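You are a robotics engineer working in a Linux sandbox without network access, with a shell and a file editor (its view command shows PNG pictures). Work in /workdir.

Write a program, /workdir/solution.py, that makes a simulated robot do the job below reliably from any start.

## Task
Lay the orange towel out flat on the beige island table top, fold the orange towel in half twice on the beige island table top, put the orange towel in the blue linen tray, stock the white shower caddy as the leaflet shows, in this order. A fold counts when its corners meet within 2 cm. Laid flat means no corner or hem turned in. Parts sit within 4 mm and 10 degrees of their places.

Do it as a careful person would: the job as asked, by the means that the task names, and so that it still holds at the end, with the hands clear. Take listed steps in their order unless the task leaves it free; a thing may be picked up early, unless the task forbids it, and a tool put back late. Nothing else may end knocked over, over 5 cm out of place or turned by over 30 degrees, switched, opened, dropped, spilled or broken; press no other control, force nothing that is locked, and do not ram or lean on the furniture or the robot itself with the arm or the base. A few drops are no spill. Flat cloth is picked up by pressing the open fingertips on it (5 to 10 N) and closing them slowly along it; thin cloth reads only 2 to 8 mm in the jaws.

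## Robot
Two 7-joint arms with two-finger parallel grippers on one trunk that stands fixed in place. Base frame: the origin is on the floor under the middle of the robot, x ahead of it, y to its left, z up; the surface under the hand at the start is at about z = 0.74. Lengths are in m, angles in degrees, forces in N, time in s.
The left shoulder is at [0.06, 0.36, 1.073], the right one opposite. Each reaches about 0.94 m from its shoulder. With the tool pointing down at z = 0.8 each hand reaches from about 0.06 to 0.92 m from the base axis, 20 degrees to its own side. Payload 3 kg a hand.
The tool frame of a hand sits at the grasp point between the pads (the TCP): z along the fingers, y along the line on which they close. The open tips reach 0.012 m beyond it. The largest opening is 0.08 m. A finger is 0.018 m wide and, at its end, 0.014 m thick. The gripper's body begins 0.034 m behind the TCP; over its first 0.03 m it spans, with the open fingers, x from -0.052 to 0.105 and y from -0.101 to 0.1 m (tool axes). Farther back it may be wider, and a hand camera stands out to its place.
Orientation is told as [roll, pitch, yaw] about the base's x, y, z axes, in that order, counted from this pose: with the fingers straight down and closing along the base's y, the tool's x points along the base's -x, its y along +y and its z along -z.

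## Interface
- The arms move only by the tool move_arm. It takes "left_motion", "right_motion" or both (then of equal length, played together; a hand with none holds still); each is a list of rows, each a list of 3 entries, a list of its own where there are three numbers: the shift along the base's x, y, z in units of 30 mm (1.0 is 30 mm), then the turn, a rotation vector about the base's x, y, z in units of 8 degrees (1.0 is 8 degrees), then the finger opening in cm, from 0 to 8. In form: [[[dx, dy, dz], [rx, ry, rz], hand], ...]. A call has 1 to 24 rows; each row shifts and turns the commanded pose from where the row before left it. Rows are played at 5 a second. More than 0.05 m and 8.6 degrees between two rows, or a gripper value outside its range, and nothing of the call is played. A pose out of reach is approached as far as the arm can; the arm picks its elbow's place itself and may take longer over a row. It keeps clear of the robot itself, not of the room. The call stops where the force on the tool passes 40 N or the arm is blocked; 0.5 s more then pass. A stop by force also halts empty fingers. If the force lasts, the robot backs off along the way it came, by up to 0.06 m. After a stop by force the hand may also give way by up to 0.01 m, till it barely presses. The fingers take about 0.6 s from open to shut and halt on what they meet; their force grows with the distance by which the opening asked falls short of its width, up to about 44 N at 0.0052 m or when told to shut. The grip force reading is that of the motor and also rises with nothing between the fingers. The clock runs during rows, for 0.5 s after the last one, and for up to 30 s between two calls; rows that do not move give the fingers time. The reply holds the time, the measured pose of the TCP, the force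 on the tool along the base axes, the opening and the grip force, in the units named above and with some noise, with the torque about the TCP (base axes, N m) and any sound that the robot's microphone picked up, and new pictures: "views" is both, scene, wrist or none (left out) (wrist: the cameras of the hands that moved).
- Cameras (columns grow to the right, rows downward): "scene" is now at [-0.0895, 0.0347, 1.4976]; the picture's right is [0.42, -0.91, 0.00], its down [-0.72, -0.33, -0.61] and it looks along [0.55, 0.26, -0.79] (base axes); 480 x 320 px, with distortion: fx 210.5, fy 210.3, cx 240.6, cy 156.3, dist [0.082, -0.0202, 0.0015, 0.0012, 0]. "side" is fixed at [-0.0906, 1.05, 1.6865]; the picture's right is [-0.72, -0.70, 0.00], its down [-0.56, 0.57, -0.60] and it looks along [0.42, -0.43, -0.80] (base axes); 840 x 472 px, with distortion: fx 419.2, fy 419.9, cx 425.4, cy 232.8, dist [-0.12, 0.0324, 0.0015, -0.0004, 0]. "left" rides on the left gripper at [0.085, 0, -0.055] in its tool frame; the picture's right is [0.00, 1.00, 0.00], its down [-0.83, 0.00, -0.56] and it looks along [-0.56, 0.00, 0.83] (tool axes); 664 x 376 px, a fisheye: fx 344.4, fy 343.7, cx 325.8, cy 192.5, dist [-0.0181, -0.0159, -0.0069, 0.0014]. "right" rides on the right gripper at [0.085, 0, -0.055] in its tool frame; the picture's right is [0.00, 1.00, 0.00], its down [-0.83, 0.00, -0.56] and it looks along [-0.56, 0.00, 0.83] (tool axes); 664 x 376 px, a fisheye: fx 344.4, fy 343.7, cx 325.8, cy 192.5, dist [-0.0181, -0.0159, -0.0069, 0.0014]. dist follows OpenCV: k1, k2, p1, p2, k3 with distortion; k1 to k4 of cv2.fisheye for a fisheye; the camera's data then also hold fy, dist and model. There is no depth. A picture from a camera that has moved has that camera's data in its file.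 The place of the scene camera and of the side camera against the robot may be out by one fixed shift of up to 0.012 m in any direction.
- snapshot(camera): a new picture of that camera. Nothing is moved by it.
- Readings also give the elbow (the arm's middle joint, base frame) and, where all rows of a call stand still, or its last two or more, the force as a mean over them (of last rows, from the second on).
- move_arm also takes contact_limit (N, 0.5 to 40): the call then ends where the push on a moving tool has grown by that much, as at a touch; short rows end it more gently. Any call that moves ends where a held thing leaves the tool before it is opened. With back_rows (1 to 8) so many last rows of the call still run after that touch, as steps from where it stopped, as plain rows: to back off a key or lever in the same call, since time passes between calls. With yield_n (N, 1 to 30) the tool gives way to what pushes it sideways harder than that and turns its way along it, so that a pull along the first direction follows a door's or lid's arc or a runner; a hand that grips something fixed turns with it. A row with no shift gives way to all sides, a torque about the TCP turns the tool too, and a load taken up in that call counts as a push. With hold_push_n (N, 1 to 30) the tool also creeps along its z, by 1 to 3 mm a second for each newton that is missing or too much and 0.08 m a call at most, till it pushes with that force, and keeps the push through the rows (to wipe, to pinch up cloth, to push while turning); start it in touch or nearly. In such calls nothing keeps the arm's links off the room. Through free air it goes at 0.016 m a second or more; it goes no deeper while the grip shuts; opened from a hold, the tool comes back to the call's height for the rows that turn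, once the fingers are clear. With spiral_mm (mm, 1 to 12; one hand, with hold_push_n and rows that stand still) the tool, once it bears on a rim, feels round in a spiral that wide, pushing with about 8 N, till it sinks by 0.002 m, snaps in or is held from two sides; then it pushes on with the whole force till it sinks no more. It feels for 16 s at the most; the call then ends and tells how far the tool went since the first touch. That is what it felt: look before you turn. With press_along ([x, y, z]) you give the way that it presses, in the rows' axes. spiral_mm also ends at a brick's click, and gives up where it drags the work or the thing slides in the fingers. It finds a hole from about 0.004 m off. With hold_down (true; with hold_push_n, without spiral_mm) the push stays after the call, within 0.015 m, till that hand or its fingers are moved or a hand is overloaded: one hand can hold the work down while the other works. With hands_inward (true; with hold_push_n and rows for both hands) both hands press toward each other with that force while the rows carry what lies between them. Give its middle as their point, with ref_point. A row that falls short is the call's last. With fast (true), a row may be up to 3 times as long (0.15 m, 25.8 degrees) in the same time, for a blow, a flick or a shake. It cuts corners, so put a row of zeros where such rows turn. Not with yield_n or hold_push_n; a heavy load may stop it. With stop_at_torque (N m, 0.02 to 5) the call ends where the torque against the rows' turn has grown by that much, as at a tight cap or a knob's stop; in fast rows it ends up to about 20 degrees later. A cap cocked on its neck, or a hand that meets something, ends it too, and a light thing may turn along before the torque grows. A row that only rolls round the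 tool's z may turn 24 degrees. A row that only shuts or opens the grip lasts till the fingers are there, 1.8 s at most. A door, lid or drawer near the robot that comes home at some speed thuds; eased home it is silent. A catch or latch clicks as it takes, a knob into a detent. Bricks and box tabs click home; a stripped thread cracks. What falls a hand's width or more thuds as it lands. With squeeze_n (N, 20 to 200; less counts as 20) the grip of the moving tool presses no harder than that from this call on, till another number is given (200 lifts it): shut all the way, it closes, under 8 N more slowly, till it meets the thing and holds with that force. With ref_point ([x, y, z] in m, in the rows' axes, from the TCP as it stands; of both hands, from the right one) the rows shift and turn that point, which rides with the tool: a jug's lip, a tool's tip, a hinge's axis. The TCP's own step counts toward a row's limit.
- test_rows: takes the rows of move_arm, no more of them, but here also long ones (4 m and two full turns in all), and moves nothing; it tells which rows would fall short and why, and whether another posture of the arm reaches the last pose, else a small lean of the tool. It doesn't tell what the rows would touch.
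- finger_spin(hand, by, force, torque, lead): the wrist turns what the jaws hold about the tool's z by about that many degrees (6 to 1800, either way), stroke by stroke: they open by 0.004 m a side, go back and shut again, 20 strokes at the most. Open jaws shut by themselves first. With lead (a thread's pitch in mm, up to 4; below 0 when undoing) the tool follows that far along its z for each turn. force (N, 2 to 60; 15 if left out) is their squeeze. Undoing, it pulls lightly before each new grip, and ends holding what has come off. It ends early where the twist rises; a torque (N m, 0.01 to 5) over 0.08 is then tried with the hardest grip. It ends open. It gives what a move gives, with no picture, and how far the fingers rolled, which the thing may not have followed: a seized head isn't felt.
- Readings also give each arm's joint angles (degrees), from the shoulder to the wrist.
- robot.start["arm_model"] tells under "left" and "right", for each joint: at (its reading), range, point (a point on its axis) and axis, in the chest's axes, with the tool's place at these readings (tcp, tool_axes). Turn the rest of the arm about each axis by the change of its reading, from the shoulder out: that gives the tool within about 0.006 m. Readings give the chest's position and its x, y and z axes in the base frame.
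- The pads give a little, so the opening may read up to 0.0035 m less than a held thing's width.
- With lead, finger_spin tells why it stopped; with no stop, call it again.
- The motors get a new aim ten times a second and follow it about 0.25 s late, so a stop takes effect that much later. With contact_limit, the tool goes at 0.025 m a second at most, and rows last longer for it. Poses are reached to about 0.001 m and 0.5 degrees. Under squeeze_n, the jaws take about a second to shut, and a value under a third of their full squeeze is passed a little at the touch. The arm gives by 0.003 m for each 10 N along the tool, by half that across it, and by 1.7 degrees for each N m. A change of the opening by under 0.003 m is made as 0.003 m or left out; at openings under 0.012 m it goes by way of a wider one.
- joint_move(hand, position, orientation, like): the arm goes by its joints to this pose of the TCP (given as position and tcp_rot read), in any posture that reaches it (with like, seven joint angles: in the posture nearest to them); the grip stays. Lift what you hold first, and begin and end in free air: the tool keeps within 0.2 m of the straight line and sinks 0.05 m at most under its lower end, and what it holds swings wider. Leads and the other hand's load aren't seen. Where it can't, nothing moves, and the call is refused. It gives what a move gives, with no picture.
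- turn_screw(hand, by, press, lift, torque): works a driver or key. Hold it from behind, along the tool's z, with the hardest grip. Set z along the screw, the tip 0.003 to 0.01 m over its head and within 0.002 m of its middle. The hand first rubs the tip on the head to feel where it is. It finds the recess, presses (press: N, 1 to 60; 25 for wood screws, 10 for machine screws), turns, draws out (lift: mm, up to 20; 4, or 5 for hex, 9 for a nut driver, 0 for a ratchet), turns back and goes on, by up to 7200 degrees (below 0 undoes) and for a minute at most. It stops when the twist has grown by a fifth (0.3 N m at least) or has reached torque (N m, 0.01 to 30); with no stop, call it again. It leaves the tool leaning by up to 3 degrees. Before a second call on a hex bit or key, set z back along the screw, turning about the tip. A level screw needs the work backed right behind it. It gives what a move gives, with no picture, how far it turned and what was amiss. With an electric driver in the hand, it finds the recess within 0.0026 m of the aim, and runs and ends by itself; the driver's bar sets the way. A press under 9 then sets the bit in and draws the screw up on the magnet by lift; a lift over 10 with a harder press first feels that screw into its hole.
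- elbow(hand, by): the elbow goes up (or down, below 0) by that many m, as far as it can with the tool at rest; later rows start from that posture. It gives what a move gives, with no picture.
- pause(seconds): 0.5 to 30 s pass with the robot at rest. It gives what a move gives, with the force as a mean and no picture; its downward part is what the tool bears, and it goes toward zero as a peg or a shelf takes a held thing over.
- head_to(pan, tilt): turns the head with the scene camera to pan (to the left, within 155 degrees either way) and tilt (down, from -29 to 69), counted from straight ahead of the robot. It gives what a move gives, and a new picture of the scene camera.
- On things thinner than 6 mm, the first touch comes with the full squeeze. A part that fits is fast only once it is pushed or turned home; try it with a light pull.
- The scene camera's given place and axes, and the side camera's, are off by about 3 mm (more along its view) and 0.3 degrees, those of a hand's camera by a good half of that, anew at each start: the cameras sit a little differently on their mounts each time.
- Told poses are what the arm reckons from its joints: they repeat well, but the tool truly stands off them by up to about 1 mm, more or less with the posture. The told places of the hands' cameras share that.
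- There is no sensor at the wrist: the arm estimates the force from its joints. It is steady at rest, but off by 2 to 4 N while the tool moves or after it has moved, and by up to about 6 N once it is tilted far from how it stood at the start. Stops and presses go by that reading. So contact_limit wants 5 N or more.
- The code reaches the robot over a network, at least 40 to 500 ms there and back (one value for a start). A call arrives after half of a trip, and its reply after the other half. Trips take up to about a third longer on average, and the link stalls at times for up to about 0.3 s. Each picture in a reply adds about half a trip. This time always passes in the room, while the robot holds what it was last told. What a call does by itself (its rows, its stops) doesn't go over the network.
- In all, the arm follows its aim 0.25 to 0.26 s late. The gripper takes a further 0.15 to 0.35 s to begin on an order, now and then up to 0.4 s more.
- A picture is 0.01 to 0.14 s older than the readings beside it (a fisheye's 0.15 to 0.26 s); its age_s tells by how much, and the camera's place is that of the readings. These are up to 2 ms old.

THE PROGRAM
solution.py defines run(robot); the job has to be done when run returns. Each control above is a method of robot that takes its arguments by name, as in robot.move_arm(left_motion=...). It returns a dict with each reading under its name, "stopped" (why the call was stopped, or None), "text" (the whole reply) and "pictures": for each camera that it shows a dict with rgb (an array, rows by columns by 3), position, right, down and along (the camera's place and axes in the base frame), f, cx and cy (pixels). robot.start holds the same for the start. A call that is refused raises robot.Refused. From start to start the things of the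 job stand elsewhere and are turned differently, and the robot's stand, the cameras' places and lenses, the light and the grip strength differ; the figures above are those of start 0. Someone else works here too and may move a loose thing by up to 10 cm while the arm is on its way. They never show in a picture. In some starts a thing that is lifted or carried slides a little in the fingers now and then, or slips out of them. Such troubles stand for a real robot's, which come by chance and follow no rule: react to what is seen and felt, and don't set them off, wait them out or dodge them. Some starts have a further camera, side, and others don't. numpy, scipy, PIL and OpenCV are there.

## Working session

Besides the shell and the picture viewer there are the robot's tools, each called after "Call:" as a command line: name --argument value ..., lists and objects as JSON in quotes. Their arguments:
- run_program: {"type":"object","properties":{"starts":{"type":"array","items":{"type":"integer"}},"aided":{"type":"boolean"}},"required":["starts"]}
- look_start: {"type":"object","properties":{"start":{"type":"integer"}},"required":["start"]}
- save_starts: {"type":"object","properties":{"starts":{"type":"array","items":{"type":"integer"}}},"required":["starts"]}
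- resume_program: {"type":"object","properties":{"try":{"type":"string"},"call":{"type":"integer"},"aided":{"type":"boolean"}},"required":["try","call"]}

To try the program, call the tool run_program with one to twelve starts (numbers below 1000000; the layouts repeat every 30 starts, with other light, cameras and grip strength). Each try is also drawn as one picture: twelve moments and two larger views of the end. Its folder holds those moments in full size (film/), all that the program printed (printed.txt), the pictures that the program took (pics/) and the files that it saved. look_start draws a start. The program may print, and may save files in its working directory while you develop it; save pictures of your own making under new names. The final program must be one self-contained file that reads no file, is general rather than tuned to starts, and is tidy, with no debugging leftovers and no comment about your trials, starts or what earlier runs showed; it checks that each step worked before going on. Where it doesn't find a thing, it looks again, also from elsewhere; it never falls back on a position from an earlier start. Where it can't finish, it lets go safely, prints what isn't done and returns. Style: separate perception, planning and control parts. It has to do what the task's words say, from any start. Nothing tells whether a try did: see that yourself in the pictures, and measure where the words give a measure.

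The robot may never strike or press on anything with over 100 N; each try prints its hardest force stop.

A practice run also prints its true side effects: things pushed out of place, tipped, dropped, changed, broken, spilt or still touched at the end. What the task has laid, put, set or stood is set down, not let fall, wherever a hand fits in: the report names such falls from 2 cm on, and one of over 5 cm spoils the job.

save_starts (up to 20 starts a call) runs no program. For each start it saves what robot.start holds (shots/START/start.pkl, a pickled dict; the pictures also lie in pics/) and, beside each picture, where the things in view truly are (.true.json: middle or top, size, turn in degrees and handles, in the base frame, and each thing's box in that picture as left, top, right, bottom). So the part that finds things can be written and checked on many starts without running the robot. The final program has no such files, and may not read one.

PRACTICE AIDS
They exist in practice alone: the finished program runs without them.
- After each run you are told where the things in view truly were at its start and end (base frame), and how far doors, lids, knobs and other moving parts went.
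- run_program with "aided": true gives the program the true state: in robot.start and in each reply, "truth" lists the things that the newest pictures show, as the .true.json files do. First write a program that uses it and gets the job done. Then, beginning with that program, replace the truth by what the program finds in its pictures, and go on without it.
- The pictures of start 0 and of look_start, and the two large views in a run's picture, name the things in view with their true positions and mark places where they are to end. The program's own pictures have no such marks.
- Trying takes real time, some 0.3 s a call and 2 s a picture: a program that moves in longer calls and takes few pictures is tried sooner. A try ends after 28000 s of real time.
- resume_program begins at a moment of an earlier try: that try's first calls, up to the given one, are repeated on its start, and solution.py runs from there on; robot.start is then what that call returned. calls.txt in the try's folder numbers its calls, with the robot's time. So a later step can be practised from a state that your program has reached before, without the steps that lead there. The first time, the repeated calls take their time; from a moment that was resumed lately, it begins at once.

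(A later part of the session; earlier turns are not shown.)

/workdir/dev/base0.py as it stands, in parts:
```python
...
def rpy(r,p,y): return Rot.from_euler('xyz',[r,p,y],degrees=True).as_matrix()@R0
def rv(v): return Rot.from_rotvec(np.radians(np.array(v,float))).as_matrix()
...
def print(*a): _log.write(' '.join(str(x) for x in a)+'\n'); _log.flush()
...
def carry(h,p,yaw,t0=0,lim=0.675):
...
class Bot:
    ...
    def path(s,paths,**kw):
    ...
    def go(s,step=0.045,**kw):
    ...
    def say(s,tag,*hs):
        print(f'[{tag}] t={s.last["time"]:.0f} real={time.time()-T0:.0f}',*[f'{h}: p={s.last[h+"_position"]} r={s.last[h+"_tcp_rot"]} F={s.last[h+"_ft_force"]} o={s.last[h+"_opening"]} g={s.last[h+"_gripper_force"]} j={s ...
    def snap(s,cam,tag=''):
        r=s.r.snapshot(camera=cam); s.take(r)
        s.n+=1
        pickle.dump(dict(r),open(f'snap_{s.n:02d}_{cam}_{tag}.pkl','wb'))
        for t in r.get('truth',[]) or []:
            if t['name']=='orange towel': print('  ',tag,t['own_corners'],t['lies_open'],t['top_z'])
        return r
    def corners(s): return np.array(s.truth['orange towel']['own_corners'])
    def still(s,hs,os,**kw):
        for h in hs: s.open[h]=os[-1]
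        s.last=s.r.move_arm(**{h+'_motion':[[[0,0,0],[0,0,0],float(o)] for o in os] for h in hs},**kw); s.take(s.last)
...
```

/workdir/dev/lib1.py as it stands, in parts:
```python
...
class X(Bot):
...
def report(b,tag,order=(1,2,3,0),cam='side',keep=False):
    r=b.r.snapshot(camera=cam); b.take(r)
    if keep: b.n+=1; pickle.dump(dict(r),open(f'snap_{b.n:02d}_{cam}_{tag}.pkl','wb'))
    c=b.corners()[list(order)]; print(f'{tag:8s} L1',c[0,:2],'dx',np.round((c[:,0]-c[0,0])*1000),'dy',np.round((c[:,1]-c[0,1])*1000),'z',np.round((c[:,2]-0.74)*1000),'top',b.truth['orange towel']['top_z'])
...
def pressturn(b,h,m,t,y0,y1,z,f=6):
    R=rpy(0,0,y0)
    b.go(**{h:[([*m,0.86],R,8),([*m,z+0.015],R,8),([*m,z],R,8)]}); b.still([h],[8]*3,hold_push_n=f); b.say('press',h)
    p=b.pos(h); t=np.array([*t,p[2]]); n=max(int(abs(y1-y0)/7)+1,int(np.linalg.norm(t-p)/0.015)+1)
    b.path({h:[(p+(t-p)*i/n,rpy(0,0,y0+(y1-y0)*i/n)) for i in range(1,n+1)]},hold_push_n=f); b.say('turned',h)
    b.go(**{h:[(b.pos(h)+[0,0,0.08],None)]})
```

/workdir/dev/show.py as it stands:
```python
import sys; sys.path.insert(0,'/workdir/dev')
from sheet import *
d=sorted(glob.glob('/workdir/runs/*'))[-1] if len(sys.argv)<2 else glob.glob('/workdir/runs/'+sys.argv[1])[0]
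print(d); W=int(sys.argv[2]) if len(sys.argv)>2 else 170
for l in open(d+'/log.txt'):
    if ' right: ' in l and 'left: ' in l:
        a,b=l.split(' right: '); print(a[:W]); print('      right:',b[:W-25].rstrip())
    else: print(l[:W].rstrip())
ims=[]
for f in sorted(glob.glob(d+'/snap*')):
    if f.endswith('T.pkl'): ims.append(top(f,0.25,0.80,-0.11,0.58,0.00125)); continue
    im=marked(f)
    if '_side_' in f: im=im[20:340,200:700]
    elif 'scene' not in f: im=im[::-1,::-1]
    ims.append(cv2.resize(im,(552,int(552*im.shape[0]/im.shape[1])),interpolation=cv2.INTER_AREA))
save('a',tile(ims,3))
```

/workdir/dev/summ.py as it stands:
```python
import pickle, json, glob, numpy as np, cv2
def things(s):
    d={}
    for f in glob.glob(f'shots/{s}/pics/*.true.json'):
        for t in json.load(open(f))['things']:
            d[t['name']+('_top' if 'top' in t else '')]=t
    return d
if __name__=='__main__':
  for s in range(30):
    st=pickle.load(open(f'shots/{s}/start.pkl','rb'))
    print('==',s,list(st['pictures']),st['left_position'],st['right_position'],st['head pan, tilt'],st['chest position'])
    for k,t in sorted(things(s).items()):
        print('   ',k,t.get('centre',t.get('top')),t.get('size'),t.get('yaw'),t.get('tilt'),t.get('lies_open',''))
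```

```bash
cd /workdir; python dev/show.py '026*' 150
```

```text
/workdir/runs/026_start9
off [0 0]
start    L1 [0.378 0.383] dx [  0.  -9. -19. -13.] dy [  0.   1. -13. -10.] z [ 3. 26. 14.  5.] top 0.776
[press] t=297 real=23 left: p=[0.4465, 0.2624, 0.771] r=[0.1, -0.2, 0.0] F=[-0.3, 0.9, 3.5] o=0.0801 g=0.1 j=[19.2, 18.3, -3.4, 154.1, 6.9, 7.6, 9.1]
[turned] t=301 real=45 left: p=[0.4599, 0.2806, 0.7677] r=[-0.1, 0.2, -89.9] F=[0.9, -1.3, 5.6] o=0.0798 g=0.0 j=[-4.9, 20.3, 10.9, 151.3, -23.9, 9.7,
turned   L1 [0.575 0.356] dx [  0.   1. -15. -12.] dy [ 0.  8. 18. 14.] z [ 3. 27. 14.  5.] top 0.775
[pinch] t=312 real=92 right: p=[0.5265, 0.2925, 0.7649] r=[-3.8, -5.3, 90.0] F=[-1.7, 0.6, 17.5] o=0.0175 g=36.7 j=[48.9, 70.8, 10.2, 52.8, -12.0, 50.
   pinch [[0.556, 0.359, 0.743], [0.567, 0.358, 0.765], [0.555, 0.368, 0.765], [0.542, 0.367, 0.744]] 0.21 0.797
short right 0.013 [0.2538 0.013  1.0175] [44.8, -18.6, 17.5, 146.0, 6.8, 52.6, -33.1]
hang     L1 [0.272 0.075] dx [ 0. 24. 13.  6.] dy [ 0.  2. 12.  8.] z [231. 266. 266. 250.] top 1.041
   hang [[0.272, 0.075, 0.971], [0.296, 0.077, 1.006], [0.285, 0.087, 1.006], [0.278, 0.083, 0.99]] 0.1 1.041
   hang [[0.272, 0.075, 0.971], [0.296, 0.077, 1.006], [0.285, 0.087, 1.006], [0.278, 0.083, 0.99]] 0.1 1.041
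   half [[0.435, 0.076, 0.76], [0.462, 0.08, 0.8], [0.451, 0.09, 0.801], [0.443, 0.087, 0.784]] 0.19 0.836
   half [[0.435, 0.076, 0.76], [0.462, 0.08, 0.8], [0.451, 0.09, 0.8], [0.443, 0.087, 0.784]] 0.19 0.836
in       L1 [0.549 0.078] dx [ 0. 59. 48. 38.] dy [ 0.  2. 12. 10.] z [ 7. 25. 26.  8.] top 0.802
   in [[0.549, 0.078, 0.747], [0.608, 0.08, 0.765], [0.597, 0.09, 0.766], [0.587, 0.088, 0.748]] 0.21 0.802
[opened] t=332 real=225 right: p=[0.5661, 0.0147, 0.7736] r=[0.2, -0.1, 90.0] F=[2.6, 0.9, 2.3] o=0.0798 g=0.1 j=[28.4, 40.6, 8.1, 107.3, -9.4, 32.8,
free     L1 [0.526 0.078] dx [ 0. 94. 83. 55.] dy [ 0. -5.  8.  8.] z [ 7. 10.  7.  7.] top 0.788
   endT [[0.526, 0.078, 0.747], [0.62, 0.073, 0.75], [0.609, 0.086, 0.747], [0.581, 0.086, 0.747]] 0.25 0.788
   end [[0.526, 0.078, 0.747], [0.62, 0.073, 0.75], [0.609, 0.086, 0.747], [0.581, 0.086, 0.747]] 0.25 0.788
```

View /workdir/tmp/a.png

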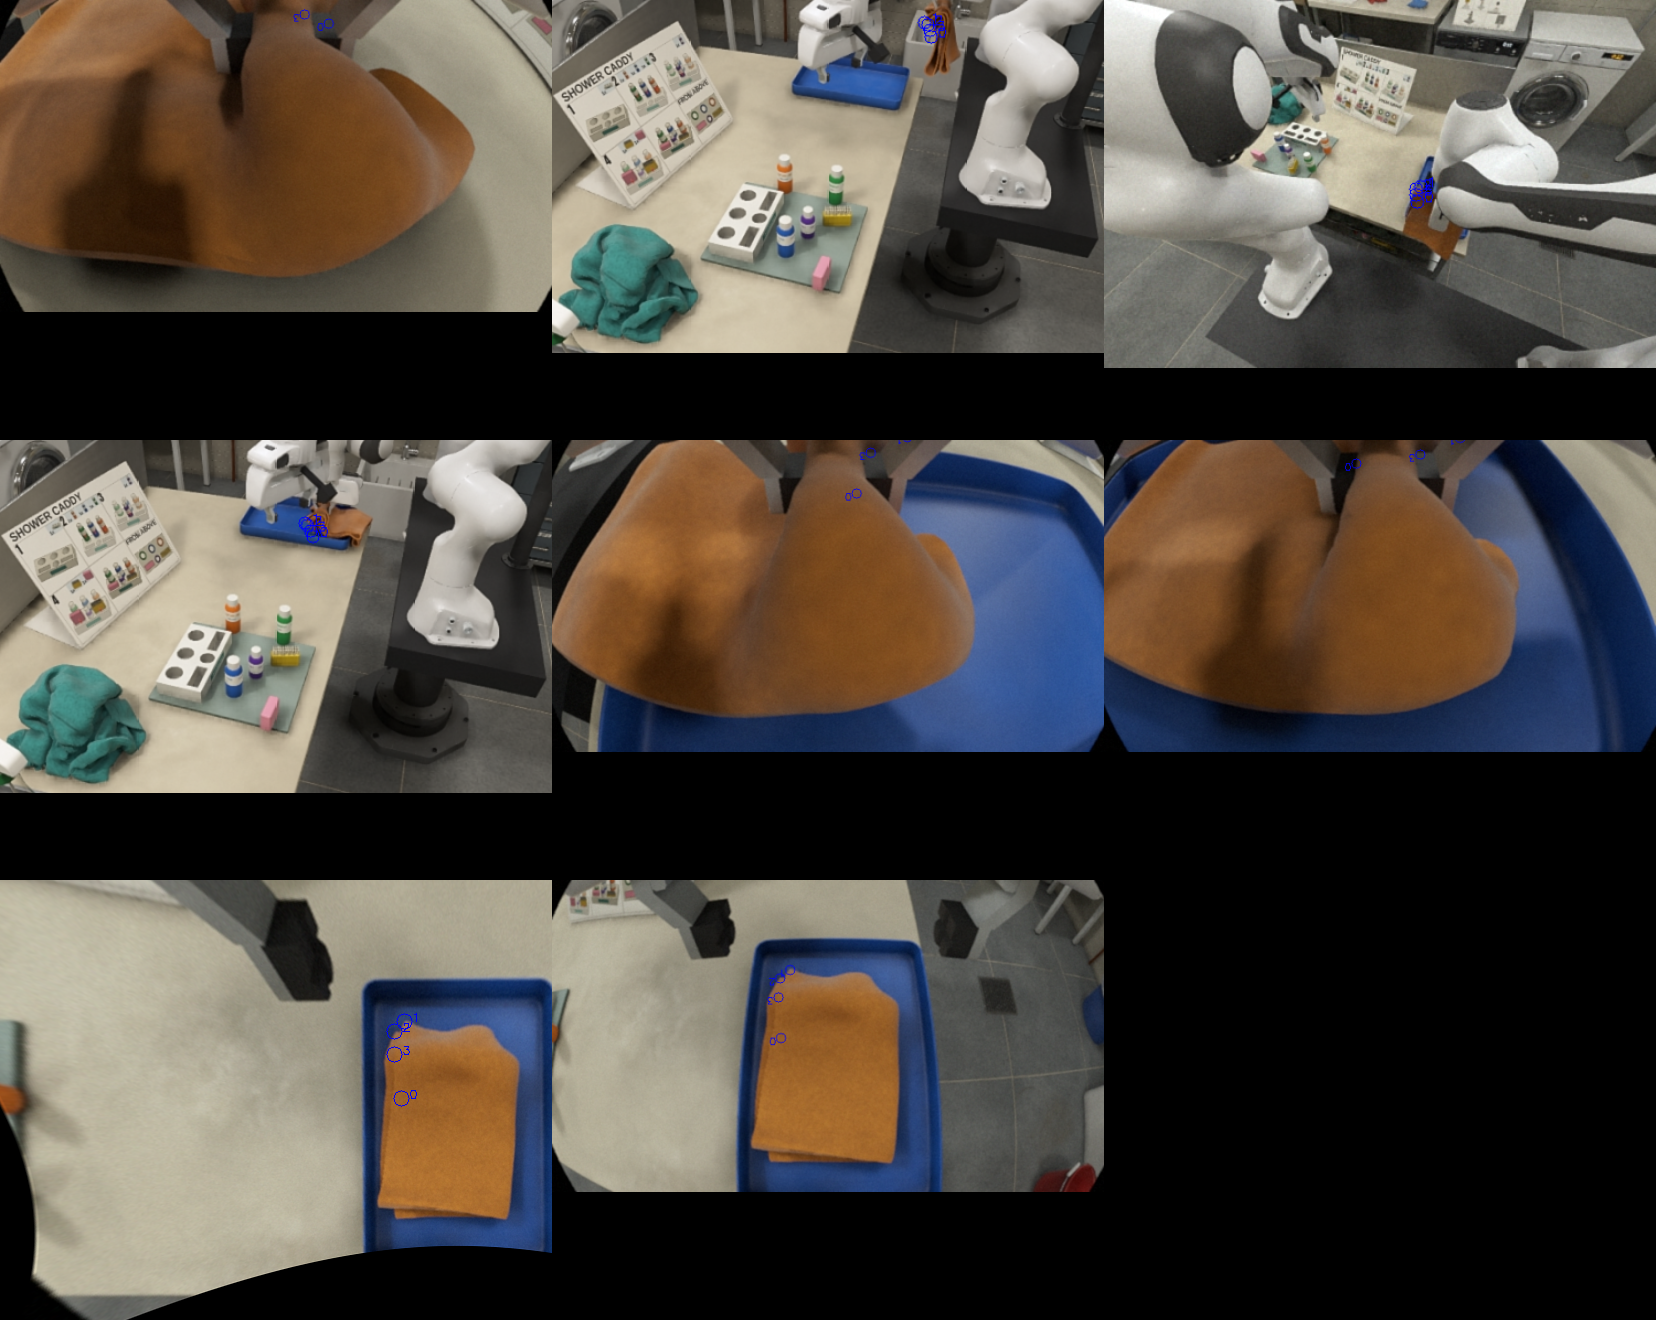

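```bash
cd /workdir; cat > dev/e24.py <<'E'
def run(robot):
    b=X(robot); print('off [0 0]')
    rep=lambda t,**k: report(b,t,order=(0,1,2,3),**k)
    rep('start'); c=b.corners()
    b.go(left=([0.42,0.55,1.05],rpy(0,0,-30),8),right=([0.45,0.25,0.98],rpy(0,15,0),8)); b.snap(Rr,'beforeT')
    w=8; R=rpy(0,0,0)
    p=[c[:,0].mean()+0.075,0.15+0.036]
    b.go(right=[([*p,0.86],R,w),([*p,0.79],R,w),([*p,0.775],R,w)])
    b.still([Rr],[w,w,w,w,0,0],hold_push_n=18); b.say('pinch',Rr); b.snap(Rr,'pinch')
    R=rpy(0,0,90)
    b.go(right=[([p[0],p[1]+0.02,0.86],rpy(0,0,0)),([p[0],p[1]+0.08,1.03],rpy(0,0,0)),([0.28,0.015,1.03],R)],step=0.03); rep('hang'); b.snap('side','hang'); b.snap(Rr,'hang')
    b.go(right=[([0.265,0.015,0.86],R),([0.30,0.015,0.83],R),([0.42,0.015,0.825],R)],step=0.025); b.snap(Rr,'half')
    b.go(right=[([0.595,0.015,0.815],R),([0.59,0.015,0.80],R),([0.565,0.015,0.772],R)],step=0.025); rep('in'); b.snap(Rr,'in')
    b.still([Rr],[0,0,0,0,0,w,w],hold_push_n=6); b.say('opened',Rr); b.snap(Rr,'opened')
    b.go(right=[([0.565,0.015,0.85],R,8),([0.49,0.015,1.0],rpy(0,15,0),8)]); rep('free'); b.snap(Rr,'endT')
    b.go(right=[([0.49,0.10,0.92],rpy(0,0,-45),8),([0.49,0.05,0.86],rpy(0,0,-60),8)]);b.snap(Rr,'end')
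E
cat dev/base0.py dev/lib1.py dev/e24.py > solution.py
```

```text
(no output)
```

Call:
resume_program --try "runs/023_start9" --call 132 --aided true

```text
start 9: the program ran to its end; ended at 330 s after 22 calls; force stops 0; side effects: none; picture: runs/027_start9/film.png
truly, at the start (base frame, m): orange towel middle [0.525, 0.354, 0.763], its own corners [[0.516, 0.32, 0.742], [0.643, 0.255, 0.752], [0.636, 0.3, 0.773], [0.398, 0.368, 0.743]], 24% lying open; beige island table top top [0.674, 0.485, 0.74], turned -90.0 degrees; blue linen tray top [0.49, 0.015, 0.744], turned -90.0 degrees; green shampoo bottle middle [0.402, 0.56, 0.797], turned -127.0 degrees; blue shower gel bottle middle [0.458, 0.748, 0.797], turned -146.0 degrees; orange lotion bottle middle [0.524, 0.557, 0.797], turned 98.0 degrees; purple deodorant bottle middle [0.43, 0.685, 0.787], turned 18.0 degrees; pink soap bar middle [0.367, 0.8, 0.773], turned -93.0 degrees; yellow nail brush middle [0.379, 0.633, 0.773], turned -162.0 degrees; blue linen tray middle [0.49, 0.015, 0.757], turned -90.0 degrees; shower stock board middle [0.475, 0.685, 0.745], turned -90.0 degrees; white shower caddy middle [0.561, 0.7, 0.767], turned -90.0 degrees
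truly, at the end (base frame, m): orange towel middle [0.536, 0.019, 0.76], its own corners [[0.37, 0.065, 0.747], [0.441, -0.066, 0.763], [0.46, -0.086, 0.749], [0.453, -0.065, 0.747]], 30% lying open; beige island table top top [0.674, 0.485, 0.74], turned -90.0 degrees; blue linen tray top [0.491, 0.008, 0.744], turned -90.0 degrees; green shampoo bottle middle [0.402, 0.56, 0.797], turned -127.0 degrees; blue shower gel bottle middle [0.458, 0.748, 0.797], turned -146.0 degrees; orange lotion bottle middle [0.524, 0.557, 0.797], turned 98.0 degrees; purple deodorant bottle middle [0.43, 0.685, 0.787], turned 18.0 degrees; pink soap bar middle [0.367, 0.8, 0.773], turned -93.0 degrees; yellow nail brush middle [0.379, 0.633, 0.773], turned -162.0 degrees; blue linen tray middle [0.491, 0.008, 0.757], turned -90.0 degrees; shower stock board middle [0.475, 0.685, 0.745], turned -90.0 degrees; white shower caddy middle [0.561, 0.7, 0.767], turned -90.0 degrees
```

```bash
cd /workdir; python dev/show.py '027*' 150
```

```text
/workdir/runs/027_start9
off [0 0]
start    L1 [0.378 0.383] dx [  0.  -9. -19. -13.] dy [  0.   1. -13. -10.] z [ 3. 26. 14.  5.] top 0.776
   beforeT [[0.378, 0.383, 0.743], [0.369, 0.384, 0.766], [0.359, 0.37, 0.754], [0.365, 0.373, 0.745]] 0.28 0.776
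[pinch] t=301 real=31 right: p=[0.4433, 0.1902, 0.7621] r=[1.2, -0.5, 0.0] F=[-1.7, 2.3, 19.9] o=0.014 g=35.8 j=[60.1, 46.8, -5.3, 97.4, 7.3, 34.8, 50
   pinch [[0.381, 0.36, 0.743], [0.374, 0.361, 0.768], [0.362, 0.347, 0.754], [0.367, 0.35, 0.745]] 0.25 0.793
short right 0.012 [0.2787 0.0112 1.0183] [62.4, -16.5, -2.6, 144.9, -2.2, 51.4, -28.3]
hang     L1 [0.263 0.08 ] dx [  0. -17. -11.  19.] dy [   0. -114. -142. -138.] z [ 21.  93. 100.  89.] top 1.036
   hang [[0.261, 0.076, 0.761], [0.246, -0.033, 0.833], [0.251, -0.06, 0.839], [0.281, -0.057, 0.829]] 0.09 1.037
   hang [[0.262, 0.077, 0.761], [0.247, -0.033, 0.833], [0.252, -0.06, 0.839], [0.282, -0.057, 0.829]] 0.08 1.037
   half [[0.252, 0.073, 0.677], [0.279, -0.062, 0.757], [0.301, -0.085, 0.754], [0.324, -0.045, 0.743]] 0.24 0.843
short right 0.009 [0.5674 0.0162 0.7802] [41.7, 39.6, -5.1, 107.8, 5.2, 32.1, -57.0]
in       L1 [0.372 0.065] dx [ 0. 72. 91. 83.] dy [   0. -131. -152. -130.] z [ 7. 23.  9.  7.] top 0.802
   in [[0.371, 0.065, 0.747], [0.444, -0.066, 0.763], [0.463, -0.086, 0.749], [0.455, -0.065, 0.747]] 0.25 0.802
[opened] t=321 real=131 right: p=[0.5648, 0.0156, 0.7769] r=[0.1, 0.0, 90.1] F=[0.1, -0.4, 0.6] o=0.0798 g=0.5 j=[41.2, 39.8, -4.5, 107.7, 5.5, 32.8,
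   opened [[0.37, 0.065, 0.747], [0.441, -0.066, 0.764], [0.46, -0.086, 0.749], [0.453, -0.065, 0.747]] 0.27 0.807
free     L1 [0.37  0.065] dx [ 0. 71. 90. 83.] dy [   0. -131. -151. -130.] z [ 7. 23.  9.  7.] top 0.797
   endT [[0.37, 0.065, 0.747], [0.441, -0.066, 0.763], [0.46, -0.086, 0.749], [0.453, -0.065, 0.747]] 0.3 0.797
   end [[0.37, 0.065, 0.747], [0.441, -0.066, 0.763], [0.46, -0.086, 0.749], [0.453, -0.065, 0.747]] 0.3 0.797
```

View /workdir/tmp/a.png

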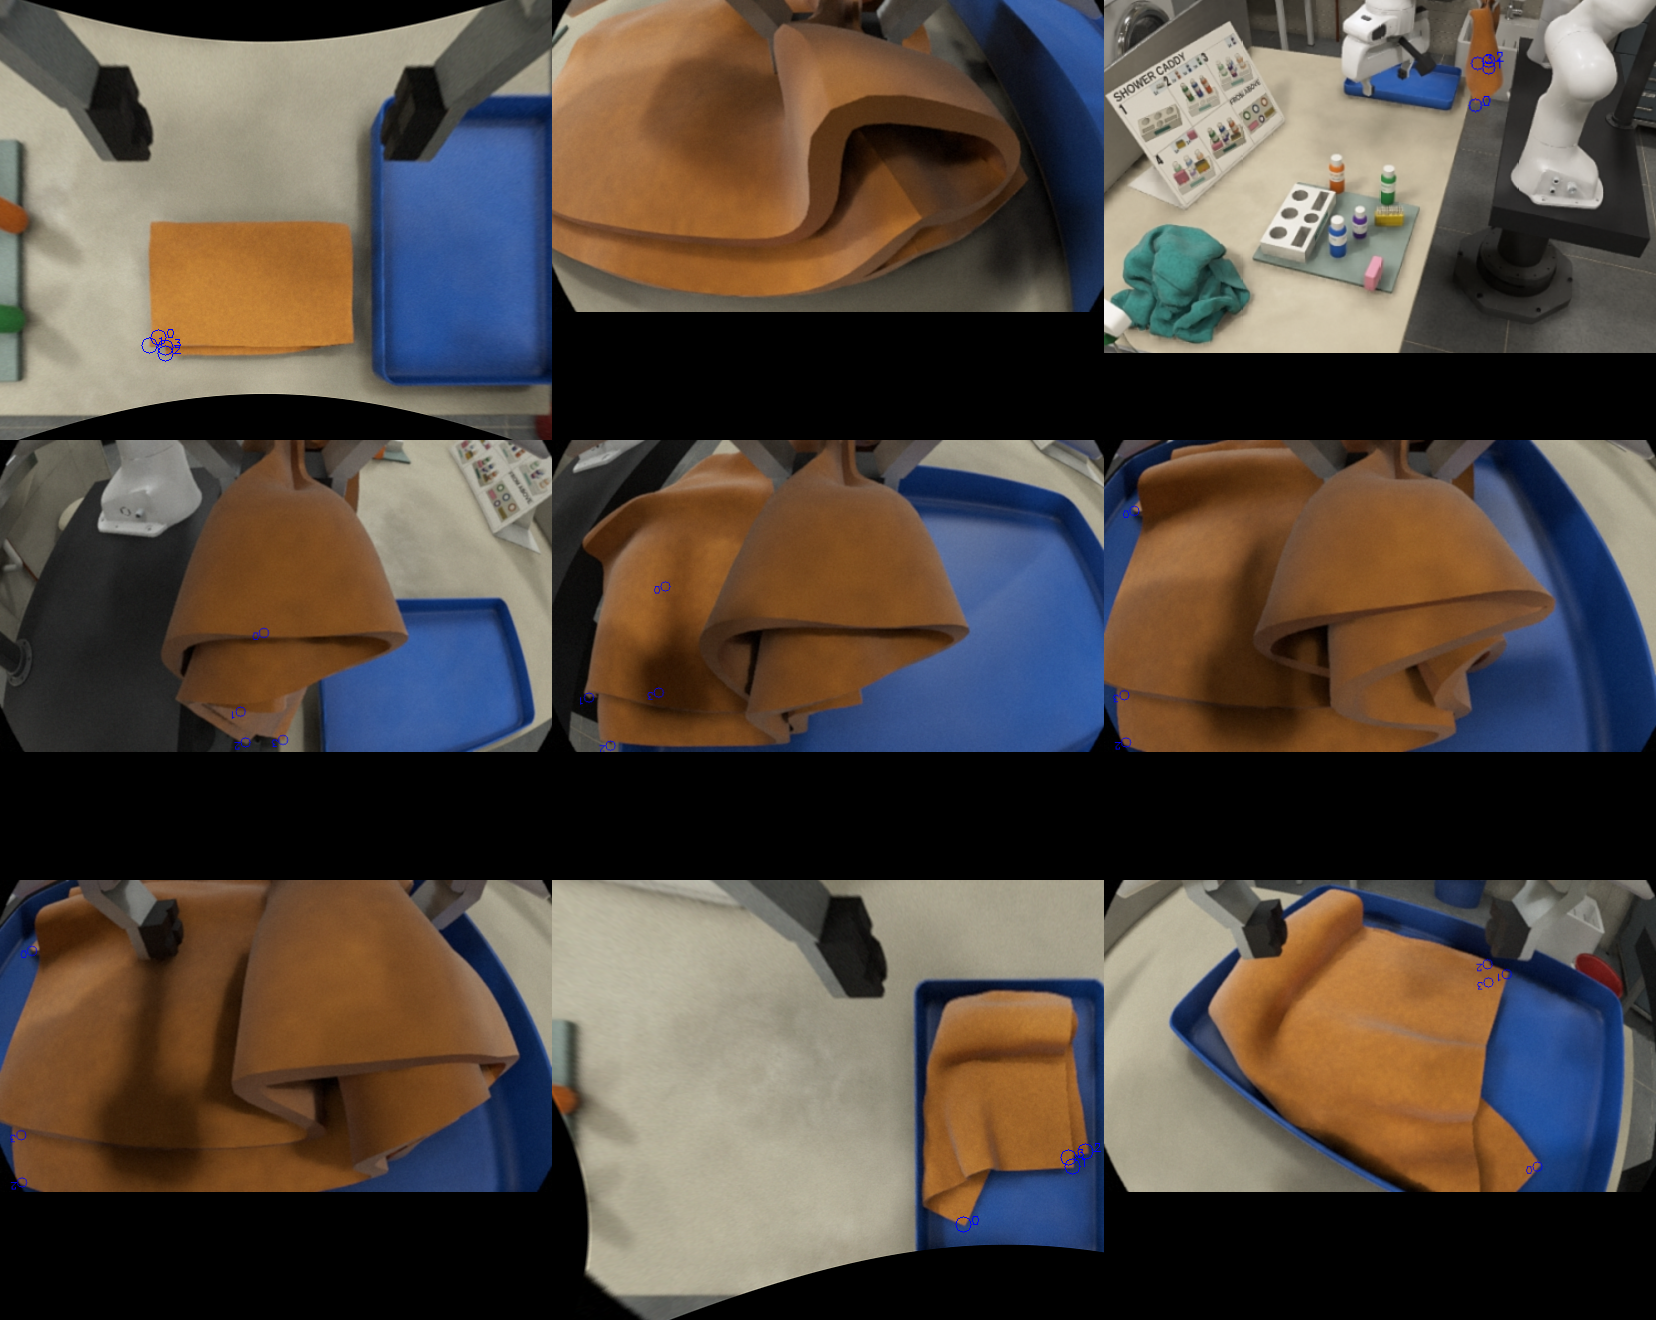

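```bash
cd /workdir; grep -n . runs/026_start9/calls.txt | sed -n '132,146p'; cat > dev/e25.py <<'E'
def run(robot):
    b=X(robot); print('off [0 0]')
    rep=lambda t,**k: report(b,t,order=(0,1,2,3),**k)
    rep('start'); c=b.corners()
    m=[c[:,0].mean()+0.078,c[:,1].mean()-0.115]
    b.go(right=([0.42,-0.02,0.98],rpy(0,0,90),8))
    pressturn(b,L,m,[0.44,0.27],0,-90,0.773)
    b.go(left=[([0.45,0.35,0.95],rpy(0,0,-60),8),([0.42,0.5,1.05],rpy(0,0,-30),8)]); rep('turned'); c=b.corners()
    w=8; R=rpy(0,0,90)
    p=[c[:,0].mean()-0.033,c[:,1].mean()-0.072]; R=carry(Rr,[*p,0.76],90,0,0.70)[1]
    b.go(right=[([*p,0.86],R,w),([*p,0.785],R,w),([*p,0.772],R,w)])
    b.still([Rr],[w,w,w,w,0,0],hold_push_n=20); b.say('pinch',Rr); b.snap(Rr,'pinch'); rep('pinch')
    R=rpy(0,0,90)
    b.go(right=[([p[0]-0.03,p[1],0.86],R),([p[0]-0.10,p[1]-0.02,1.03],R),([0.265,0.015,1.03],R)],step=0.03); rep('hang')
    b.go(right=[([0.265,0.015,0.86],R),([0.30,0.015,0.83],R),([0.42,0.015,0.825],R),([0.605,0.015,0.815],R)],step=0.025); b.snap(Rr,'far'); rep('far')
    b.go(right=[([0.60,0.015,0.80],R),([0.57,0.015,0.778],R),([0.565,0.015,0.766],R)],step=0.015); rep('in'); b.snap(Rr,'in'); b.say('in',Rr)
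    b.still([Rr],[2,4,6,w]); b.say('opened',Rr); b.snap(Rr,'opened')
    b.go(right=[([0.565,0.015,0.85],R,8),([0.49,0.015,1.0],rpy(0,15,0),8)]); rep('free'); b.snap(Rr,'end')
    b.go(right=[([0.49,0.10,0.92],rpy(0,0,-45),8),([0.49,0.05,0.86],rpy(0,0,-60),8)]);b.snap(Rr,'end2')
E
cat dev/base0.py dev/lib1.py dev/e25.py > solution.py
```

```text
132:132 288.4 s snapshot
133:133 289.1 s snapshot
134:134 291.6 s move_arm
135:135 295.4 s move_arm
136:136 297.0 s move_arm
137:137 300.6 s move_arm
138:138 301.9 s move_arm
139:139 304.6 s move_arm
140:140 305.0 s snapshot
141:141 308.3 s move_arm
142:142 312.5 s move_arm
143:143 312.9 s snapshot
144:144 319.1 s move_arm
145:145 319.6 s snapshot
146:146 320.1 s snapshot
```

Call:
resume_program --try "runs/023_start9" --call 132 --aided true

```text
start 9: the program ran to its end; ended at 343 s after 27 calls; force stops 0; side effects: none; picture: runs/028_start9/film.png
truly, at the start (base frame, m): orange towel middle [0.525, 0.354, 0.763], its own corners [[0.516, 0.32, 0.742], [0.643, 0.255, 0.752], [0.636, 0.3, 0.773], [0.398, 0.368, 0.743]], 24% lying open; beige island table top top [0.674, 0.485, 0.74], turned -90.0 degrees; blue linen tray top [0.49, 0.015, 0.744], turned -90.0 degrees; green shampoo bottle middle [0.402, 0.56, 0.797], turned -127.0 degrees; blue shower gel bottle middle [0.458, 0.748, 0.797], turned -146.0 degrees; orange lotion bottle middle [0.524, 0.557, 0.797], turned 98.0 degrees; purple deodorant bottle middle [0.43, 0.685, 0.787], turned 18.0 degrees; pink soap bar middle [0.367, 0.8, 0.773], turned -93.0 degrees; yellow nail brush middle [0.379, 0.633, 0.773], turned -162.0 degrees; blue linen tray middle [0.49, 0.015, 0.757], turned -90.0 degrees; shower stock board middle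 [0.475, 0.685, 0.745], turned -90.0 degrees; white shower caddy middle [0.561, 0.7, 0.767], turned -90.0 degrees
truly, at the end (base frame, m): orange towel middle [0.493, 0.009, 0.757], its own corners [[0.598, 0.076, 0.747], [0.61, 0.08, 0.766], [0.598, 0.09, 0.756], [0.6, 0.087, 0.751]], 26% lying open; beige island table top top [0.674, 0.485, 0.74], turned -90.0 degrees; blue linen tray top [0.491, 0.008, 0.744], turned -90.0 degrees; green shampoo bottle middle [0.402, 0.56, 0.797], turned -127.0 degrees; blue shower gel bottle middle [0.458, 0.748, 0.797], turned -146.0 degrees; orange lotion bottle middle [0.524, 0.557, 0.797], turned 98.0 degrees; purple deodorant bottle middle [0.43, 0.685, 0.787], turned 18.0 degrees; pink soap bar middle [0.367, 0.8, 0.773], turned -93.0 degrees; yellow nail brush middle [0.379, 0.633, 0.773], turned -162.0 degrees; blue linen tray middle [0.491, 0.008, 0.757], turned -90.0 degrees; shower stock board middle [0.475, 0.685, 0.745], turned -90.0 degrees; white shower caddy middle [0.561, 0.7, 0.767], turned -90.0 degrees
```

```bash
cd /workdir; python dev/show.py '028*' 150 | grep -v '^   '
```

```text
/workdir/runs/028_start9
off [0 0]
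start    L1 [0.378 0.383] dx [  0.  -9. -19. -13.] dy [  0.   1. -13. -10.] z [ 3. 26. 14.  5.] top 0.776
[press] t=298 real=21 left: p=[0.4452, 0.2623, 0.7705] r=[0.0, -0.2, -0.3] F=[-1.2, -0.3, 2.3] o=0.0801 g=0.1 j=[17.1, 18.3, -1.9, 154.3, 4.4, 7.2, 10
[turned] t=301 real=37 left: p=[0.4406, 0.27, 0.7676] r=[0.2, 0.2, -89.8] F=[-0.8, 0.4, 5.3] o=0.0798 g=0.0 j=[-3.4, 19.2, 10.6, 154.0, -27.7, 7.8, -5
turned   L1 [0.555 0.345] dx [  0.   1. -15. -12.] dy [ 0.  7. 17. 13.] z [ 3. 27. 14.  5.] top 0.775
[pinch] t=314 real=77 right: p=[0.5173, 0.2865, 0.763] r=[-1.4, -3.3, 90.1] F=[-0.6, 2.5, 19.5] o=0.0182 g=36.6 j=[48.8, 70.3, 10.6, 53.2, -11.2, 53.8
pinch    L1 [0.55  0.336] dx [ 0.  6. -4. -6.] dy [ 0.  5. 19. 15.] z [ 3. 27. 28. 13.] top 0.79
short right 0.015 [0.2633 0.0118 1.0155] [44.7, -17.8, 16.6, 145.7, 5.7, 52.0, -33.1]
hang     L1 [0.285 0.063] dx [ 0. 16.  6.  3.] dy [ 0.  3. 18. 12.] z [236. 274. 274. 257.] top 1.041
far      L1 [0.628 0.066] dx [ 0. 14.  4.  1.] dy [ 0.  4. 18. 13.] z [37. 75. 75. 58.] top 0.84
in       L1 [0.599 0.064] dx [ 0.  4. -4. -7.] dy [ 0.  8. 21. 16.] z [ 7. 31. 33. 16.] top 0.795
[in] t=329 real=182 right: p=[0.5661, 0.0163, 0.7695] r=[0.0, -0.1, 90.1] F=[2.4, -2.0, 7.9] o=0.0161 g=34.0 j=[29.1, 41.1, 7.6, 107.1, -9.2, 32.3, -4
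[opened] t=334 real=200 right: p=[0.5661, 0.0164, 0.7717] r=[0.5, -0.2, 90.2] F=[2.2, 0.0, 1.4] o=0.0798 g=0.2 j=[28.6, 41.0, 8.0, 106.9, -8.9, 33.0,
free     L1 [0.598 0.076] dx [ 0. 12.  0.  2.] dy [ 0.  4. 14. 11.] z [ 7. 26. 16. 11.] top 0.778
```

View /workdir/tmp/a.png

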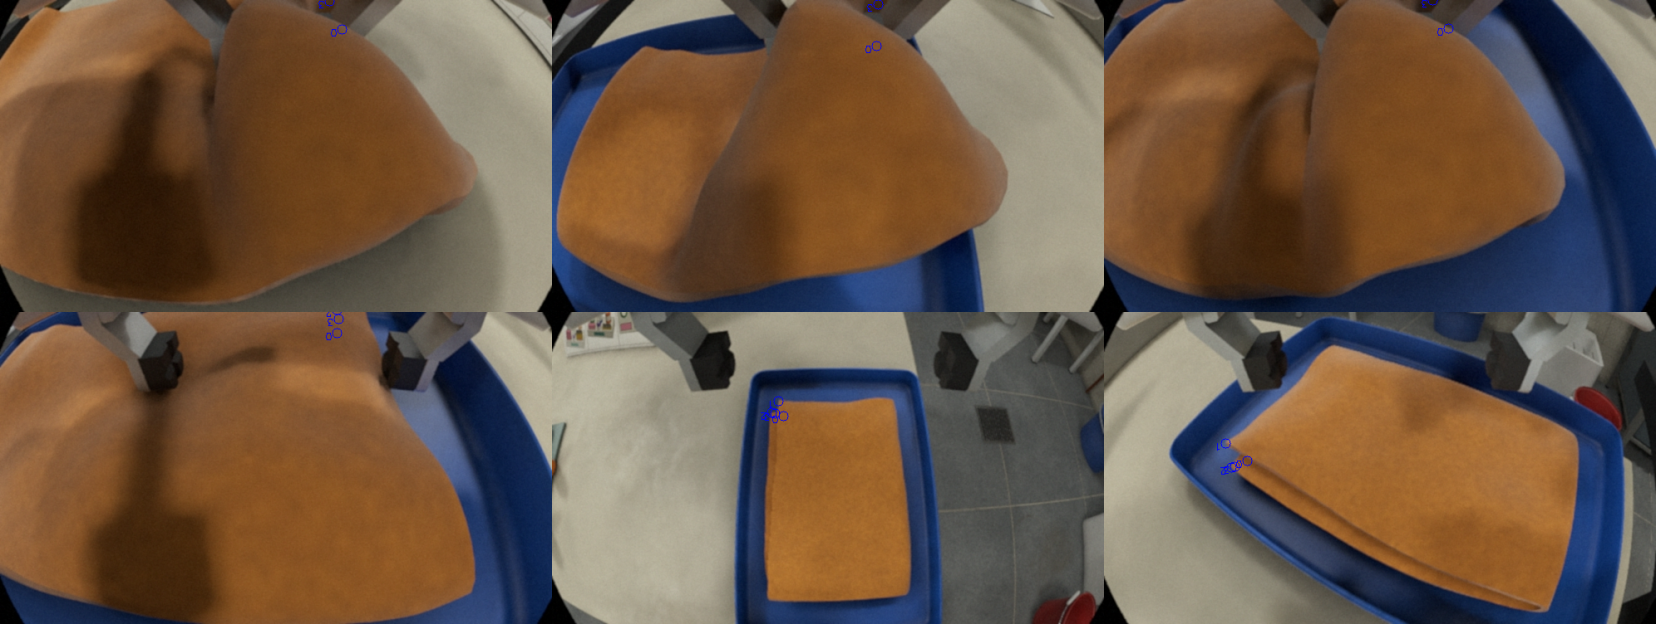

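```bash
cd /workdir; python - <<'E'
import sys; sys.path.insert(0,'dev')
from summ import things
import numpy as np
for s in range(30):
    d=things(s); o=np.array(d['blue linen tray']['centre'])-[0.49,0.015,0.757] if 'blue linen tray' in d else np.zeros(3)
    out=[]
    for k in ['green shampoo bottle','blue shower gel bottle','orange lotion bottle','purple deodorant bottle','pink soap bar','yellow nail brush']:
        if k not in d: out.append(k[:3]+' ?'); continue
        t=d[k]; c=np.array(t['centre'])-o
        out.append(f"{k[:3]} {c[0]*100:.0f},{c[1]*100:.0f}"+(f" z{(c[2]-.74)*1000:.0f} t{t['tilt']} y{t['yaw']:.0f}" if t['tilt'] or c[2]<0.765 else ''))
    print(s,np.round(o[:2],2),' | '.join(out))
E
cat > dev/e26.py <<'E'
def run(robot):
    b=X(robot); o=np.array(b.truth['blue linen tray_top']['top'])-[0.49,0.015,0.744]; o[2]=0; b.o=o; print('off',o)
    T=b.T
    b.go(left=(T(0.45,0.55,1.2),rpy(0,20,0)) if o[1]>-0.2 else carry(L,T(0.40,0.55,1.2),0),right=(T(0.44,0.05,1.15),rpy(0,20,0))); b.snap(L,'over'); b.snap(Rr,'tray')
    for i,(x,y,yaw) in enumerate([(0.45,0.56,0),(0.45,0.82,0),(0.43,0.76,60),(0.43,0.64,-60)]):
        b.go(left=(T(x,y,0.99),rpy(0,12,yaw))); b.still([L],[8]); b.snap(L,f'survey{i}')
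    for i,(yaw,z) in enumerate([(-60,0.9),(0,0.9),(70,0.9),(0,0.96)]):
        b.go(left=(T(0.55,0.70,z),rpy(0,0,yaw))); b.still([L],[8]); b.snap(L,f'caddy{i}')
    for k in ['pink soap bar','yellow nail brush','orange lotion bottle','purple deodorant bottle','green shampoo bottle','blue shower gel bottle']:
        if k not in b.truth: continue
        c=b.truth[k]['centre']
        for yaw in ((0,70) if k[0] in 'py' or b.truth[k]['tilt'] else (0,)):
            b.go(left=carry(L,[c[0],c[1],0.89],yaw)); b.still([L],[8]); b.snap(L,f'{k[:3]}{yaw}')
    if int(os.getcwd().split('start')[1])==100:
        b.go(left=([0.5,0.33,1.0],rpy(0,0,0)),right=([0.5,0.12,0.98],rv([50,0,0])@rpy(0,0,90)))
        b.snap(Rr,'hand0'); b.say('hand0',L,Rr)
        b.go(left=([0.5,0.33,1.0],rpy(0,0,-90),2.2)); b.still([L],[2.2]*2); b.snap(Rr,'hand90'); b.say('hand90',L,Rr)
        r=robot.test_rows(left_motion=[[[0,0,-3],[0,0,0],8],[[20,0,0],[0,0,0],8],[[-20,0,0],[0,0,0],8]]); print(r)
        r=robot.test_rows(left_motion=[[[0,0,-3],[0,0,0],8]]); print(r)
E
cat dev/base0.py dev/lib1.py dev/e26.py > solution.py
```

```text
0 [0. 0.] gre 50,57 | blu 42,88 z17 t90 y-179 | ora 38,65 | pur 33,74 | pin 35,84 z29 t12 y-70 | yel 33,61
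1 [0. 0.] gre 42,56 | blu 48,88 z18 t90 y-2 | ora 39,76 | pur 34,52 z15 t90 y0 | pin 42,62 | yel 33,71
2 [0.05 0.  ] gre 48,48 z17 t90 y-3 | blu 41,77 | ora 47,77 | pur 35,70 | pin 31,79 z30 t16 y-149 | yel 40,64
3 [0. 0.] gre 35,72 | blu 43,75 | ora 50,48 z18 t90 y-178 | pur 38,57 | pin 33,65 | yel 40,66
4 [0.   0.05] gre 46,72 | blu 44,80 | ora 34,61 | pur 50,57 | pin 44,62 | yel 35,69
5 [0.05 0.  ] gre 44,88 z18 t90 y2 | blu 45,74 | ora 37,56 | pur 48,52 z15 t90 y169 | pin 31,71 z30 t14 y-170 | yel 48,67
6 [0. 0.] gre 44,56 | blu 46,74 | ora 48,68 | pur 38,61 | pin 34,73 | yel 45,62
7 [ 0.15 -0.35] gre 41,74 | blu 45,81 | ora 47,71 | pur 35,51 z15 t90 y0 | pin 34,79 | yel 35,66
8 [ 0.05 -0.05] gre 42,57 | blu 41,88 z17 t90 y180 | ora 45,73 | pur 33,61 | pin 29,79 z11 t90 y-108 | yel 38,70
9 [0. 0.] gre 40,56 | blu 46,75 | ora 52,56 | pur 43,68 | pin 37,80 | yel 38,63
10 [ 0.1  -0.05] gre 53,56 | blu 43,81 | ora 38,66 | pur 44,60 | pin 35,77 | yel 33,60
11 [0. 0.] gre 54,50 z18 t90 y2 | blu 45,63 | ora 34,64 | pur 42,72 | pin 33,57 | yel 49,79
12 [0. 0.] gre 46,57 | blu 41,80 | ora 41,72 | pur 47,66 | pin 29,80 z11 t90 y86 | yel 35,59
13 [0.   0.05] gre 38,74 | blu 40,81 | ora 43,61 | pur 42,51 z15 t90 y8 | pin 51,56 | yel 34,67
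14 [0. 0.] gre 50,56 | blu 42,77 | ora 32,50 z18 t90 y177 | pur 41,62 | pin 35,75 | yel 40,71
15 [0. 0.] gre 43,61 | blu 44,81 | ora 44,72 | pur 54,56 | pin 33,79 | yel 36,67
16 [0. 0.] gre 43,56 | blu 46,80 | ora 46,71 | pur 51,56 | pin 35,77 | yel 38,66
17 [0.05 0.  ] gre 44,64 | blu 43,88 z18 t90 y2 | ora 46,73 | pur 35,52 z15 t90 y-178 | pin 37,79 | yel 35,69
18 [ 0.05 -0.05] gre 44,56 | blu 37,68 | ora 43,65 | pur 33,61 | pin 33,75 | yel 35,86 z10 t90 y46
19 [0. 0.] gre 48,61 | blu 46,89 z17 t90 y0 | ora 34,76 | pur 50,52 z15 t90 y180 | pin 38,59 | yel 31,60 z29 t13 y3
20 [ 0.05 -0.05] gre 41,59 | blu 38,73 | ora 47,60 | pur 40,67 | pin 33,81 | yel 33,66
21 [ 0.05 -0.1 ] gre 45,63 | blu 43,75 | ora 44,69 | pur 38,69 | pin 37,61 | yel 43,83 z29 t13 y55
22 [ 0.15 -0.35] gre 49,56 | blu 39,81 | ora 42,69 | pur 47,71 | pin 31,82 z30 t17 y148 | yel 35,63
23 [ 0.1  -0.05] gre 34,50 z18 t90 y0 | blu 45,75 | ora 36,73 | pur 35,67 | pin 42,85 z11 t90 y7 | yel 34,80
24 [ 0.05 -0.05] gre 44,69 | blu 46,48 z18 t90 y-3 | ora 38,75 | pur 38,57 | pin 36,81 | yel 36,65
25 [0. 0.] gre 50,57 | blu 42,81 | ora 47,68 | pur 39,59 | pin 36,74 | yel 29,66 z10 t90 y-77
26 [ 0.15 -0.35] gre 45,67 | blu 33,69 | ora 33,64 | pur 39,71 | pin 45,75 | yel 33,52 z10 t90 y173
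27 [ 0.15 -0.35] gre 47,58 | blu 41,76 | ora 45,66 | pur 35,56 | pin 47,84 z29 t12 y65 | yel 29,66 z10 t90 y53
28 [0. 0.] gre 47,57 | blu 48,77 | ora 41,67 | pur 40,51 z15 t90 y-177 | pin 38,81 | yel 31,73 z30 t14 y6
29 [ 0.15 -0.35] gre 42,56 | blu 48,57 | ora 42,69 | pur 47,65 | pin 40,80 | yel 29,63 z10 t90 y-87
```

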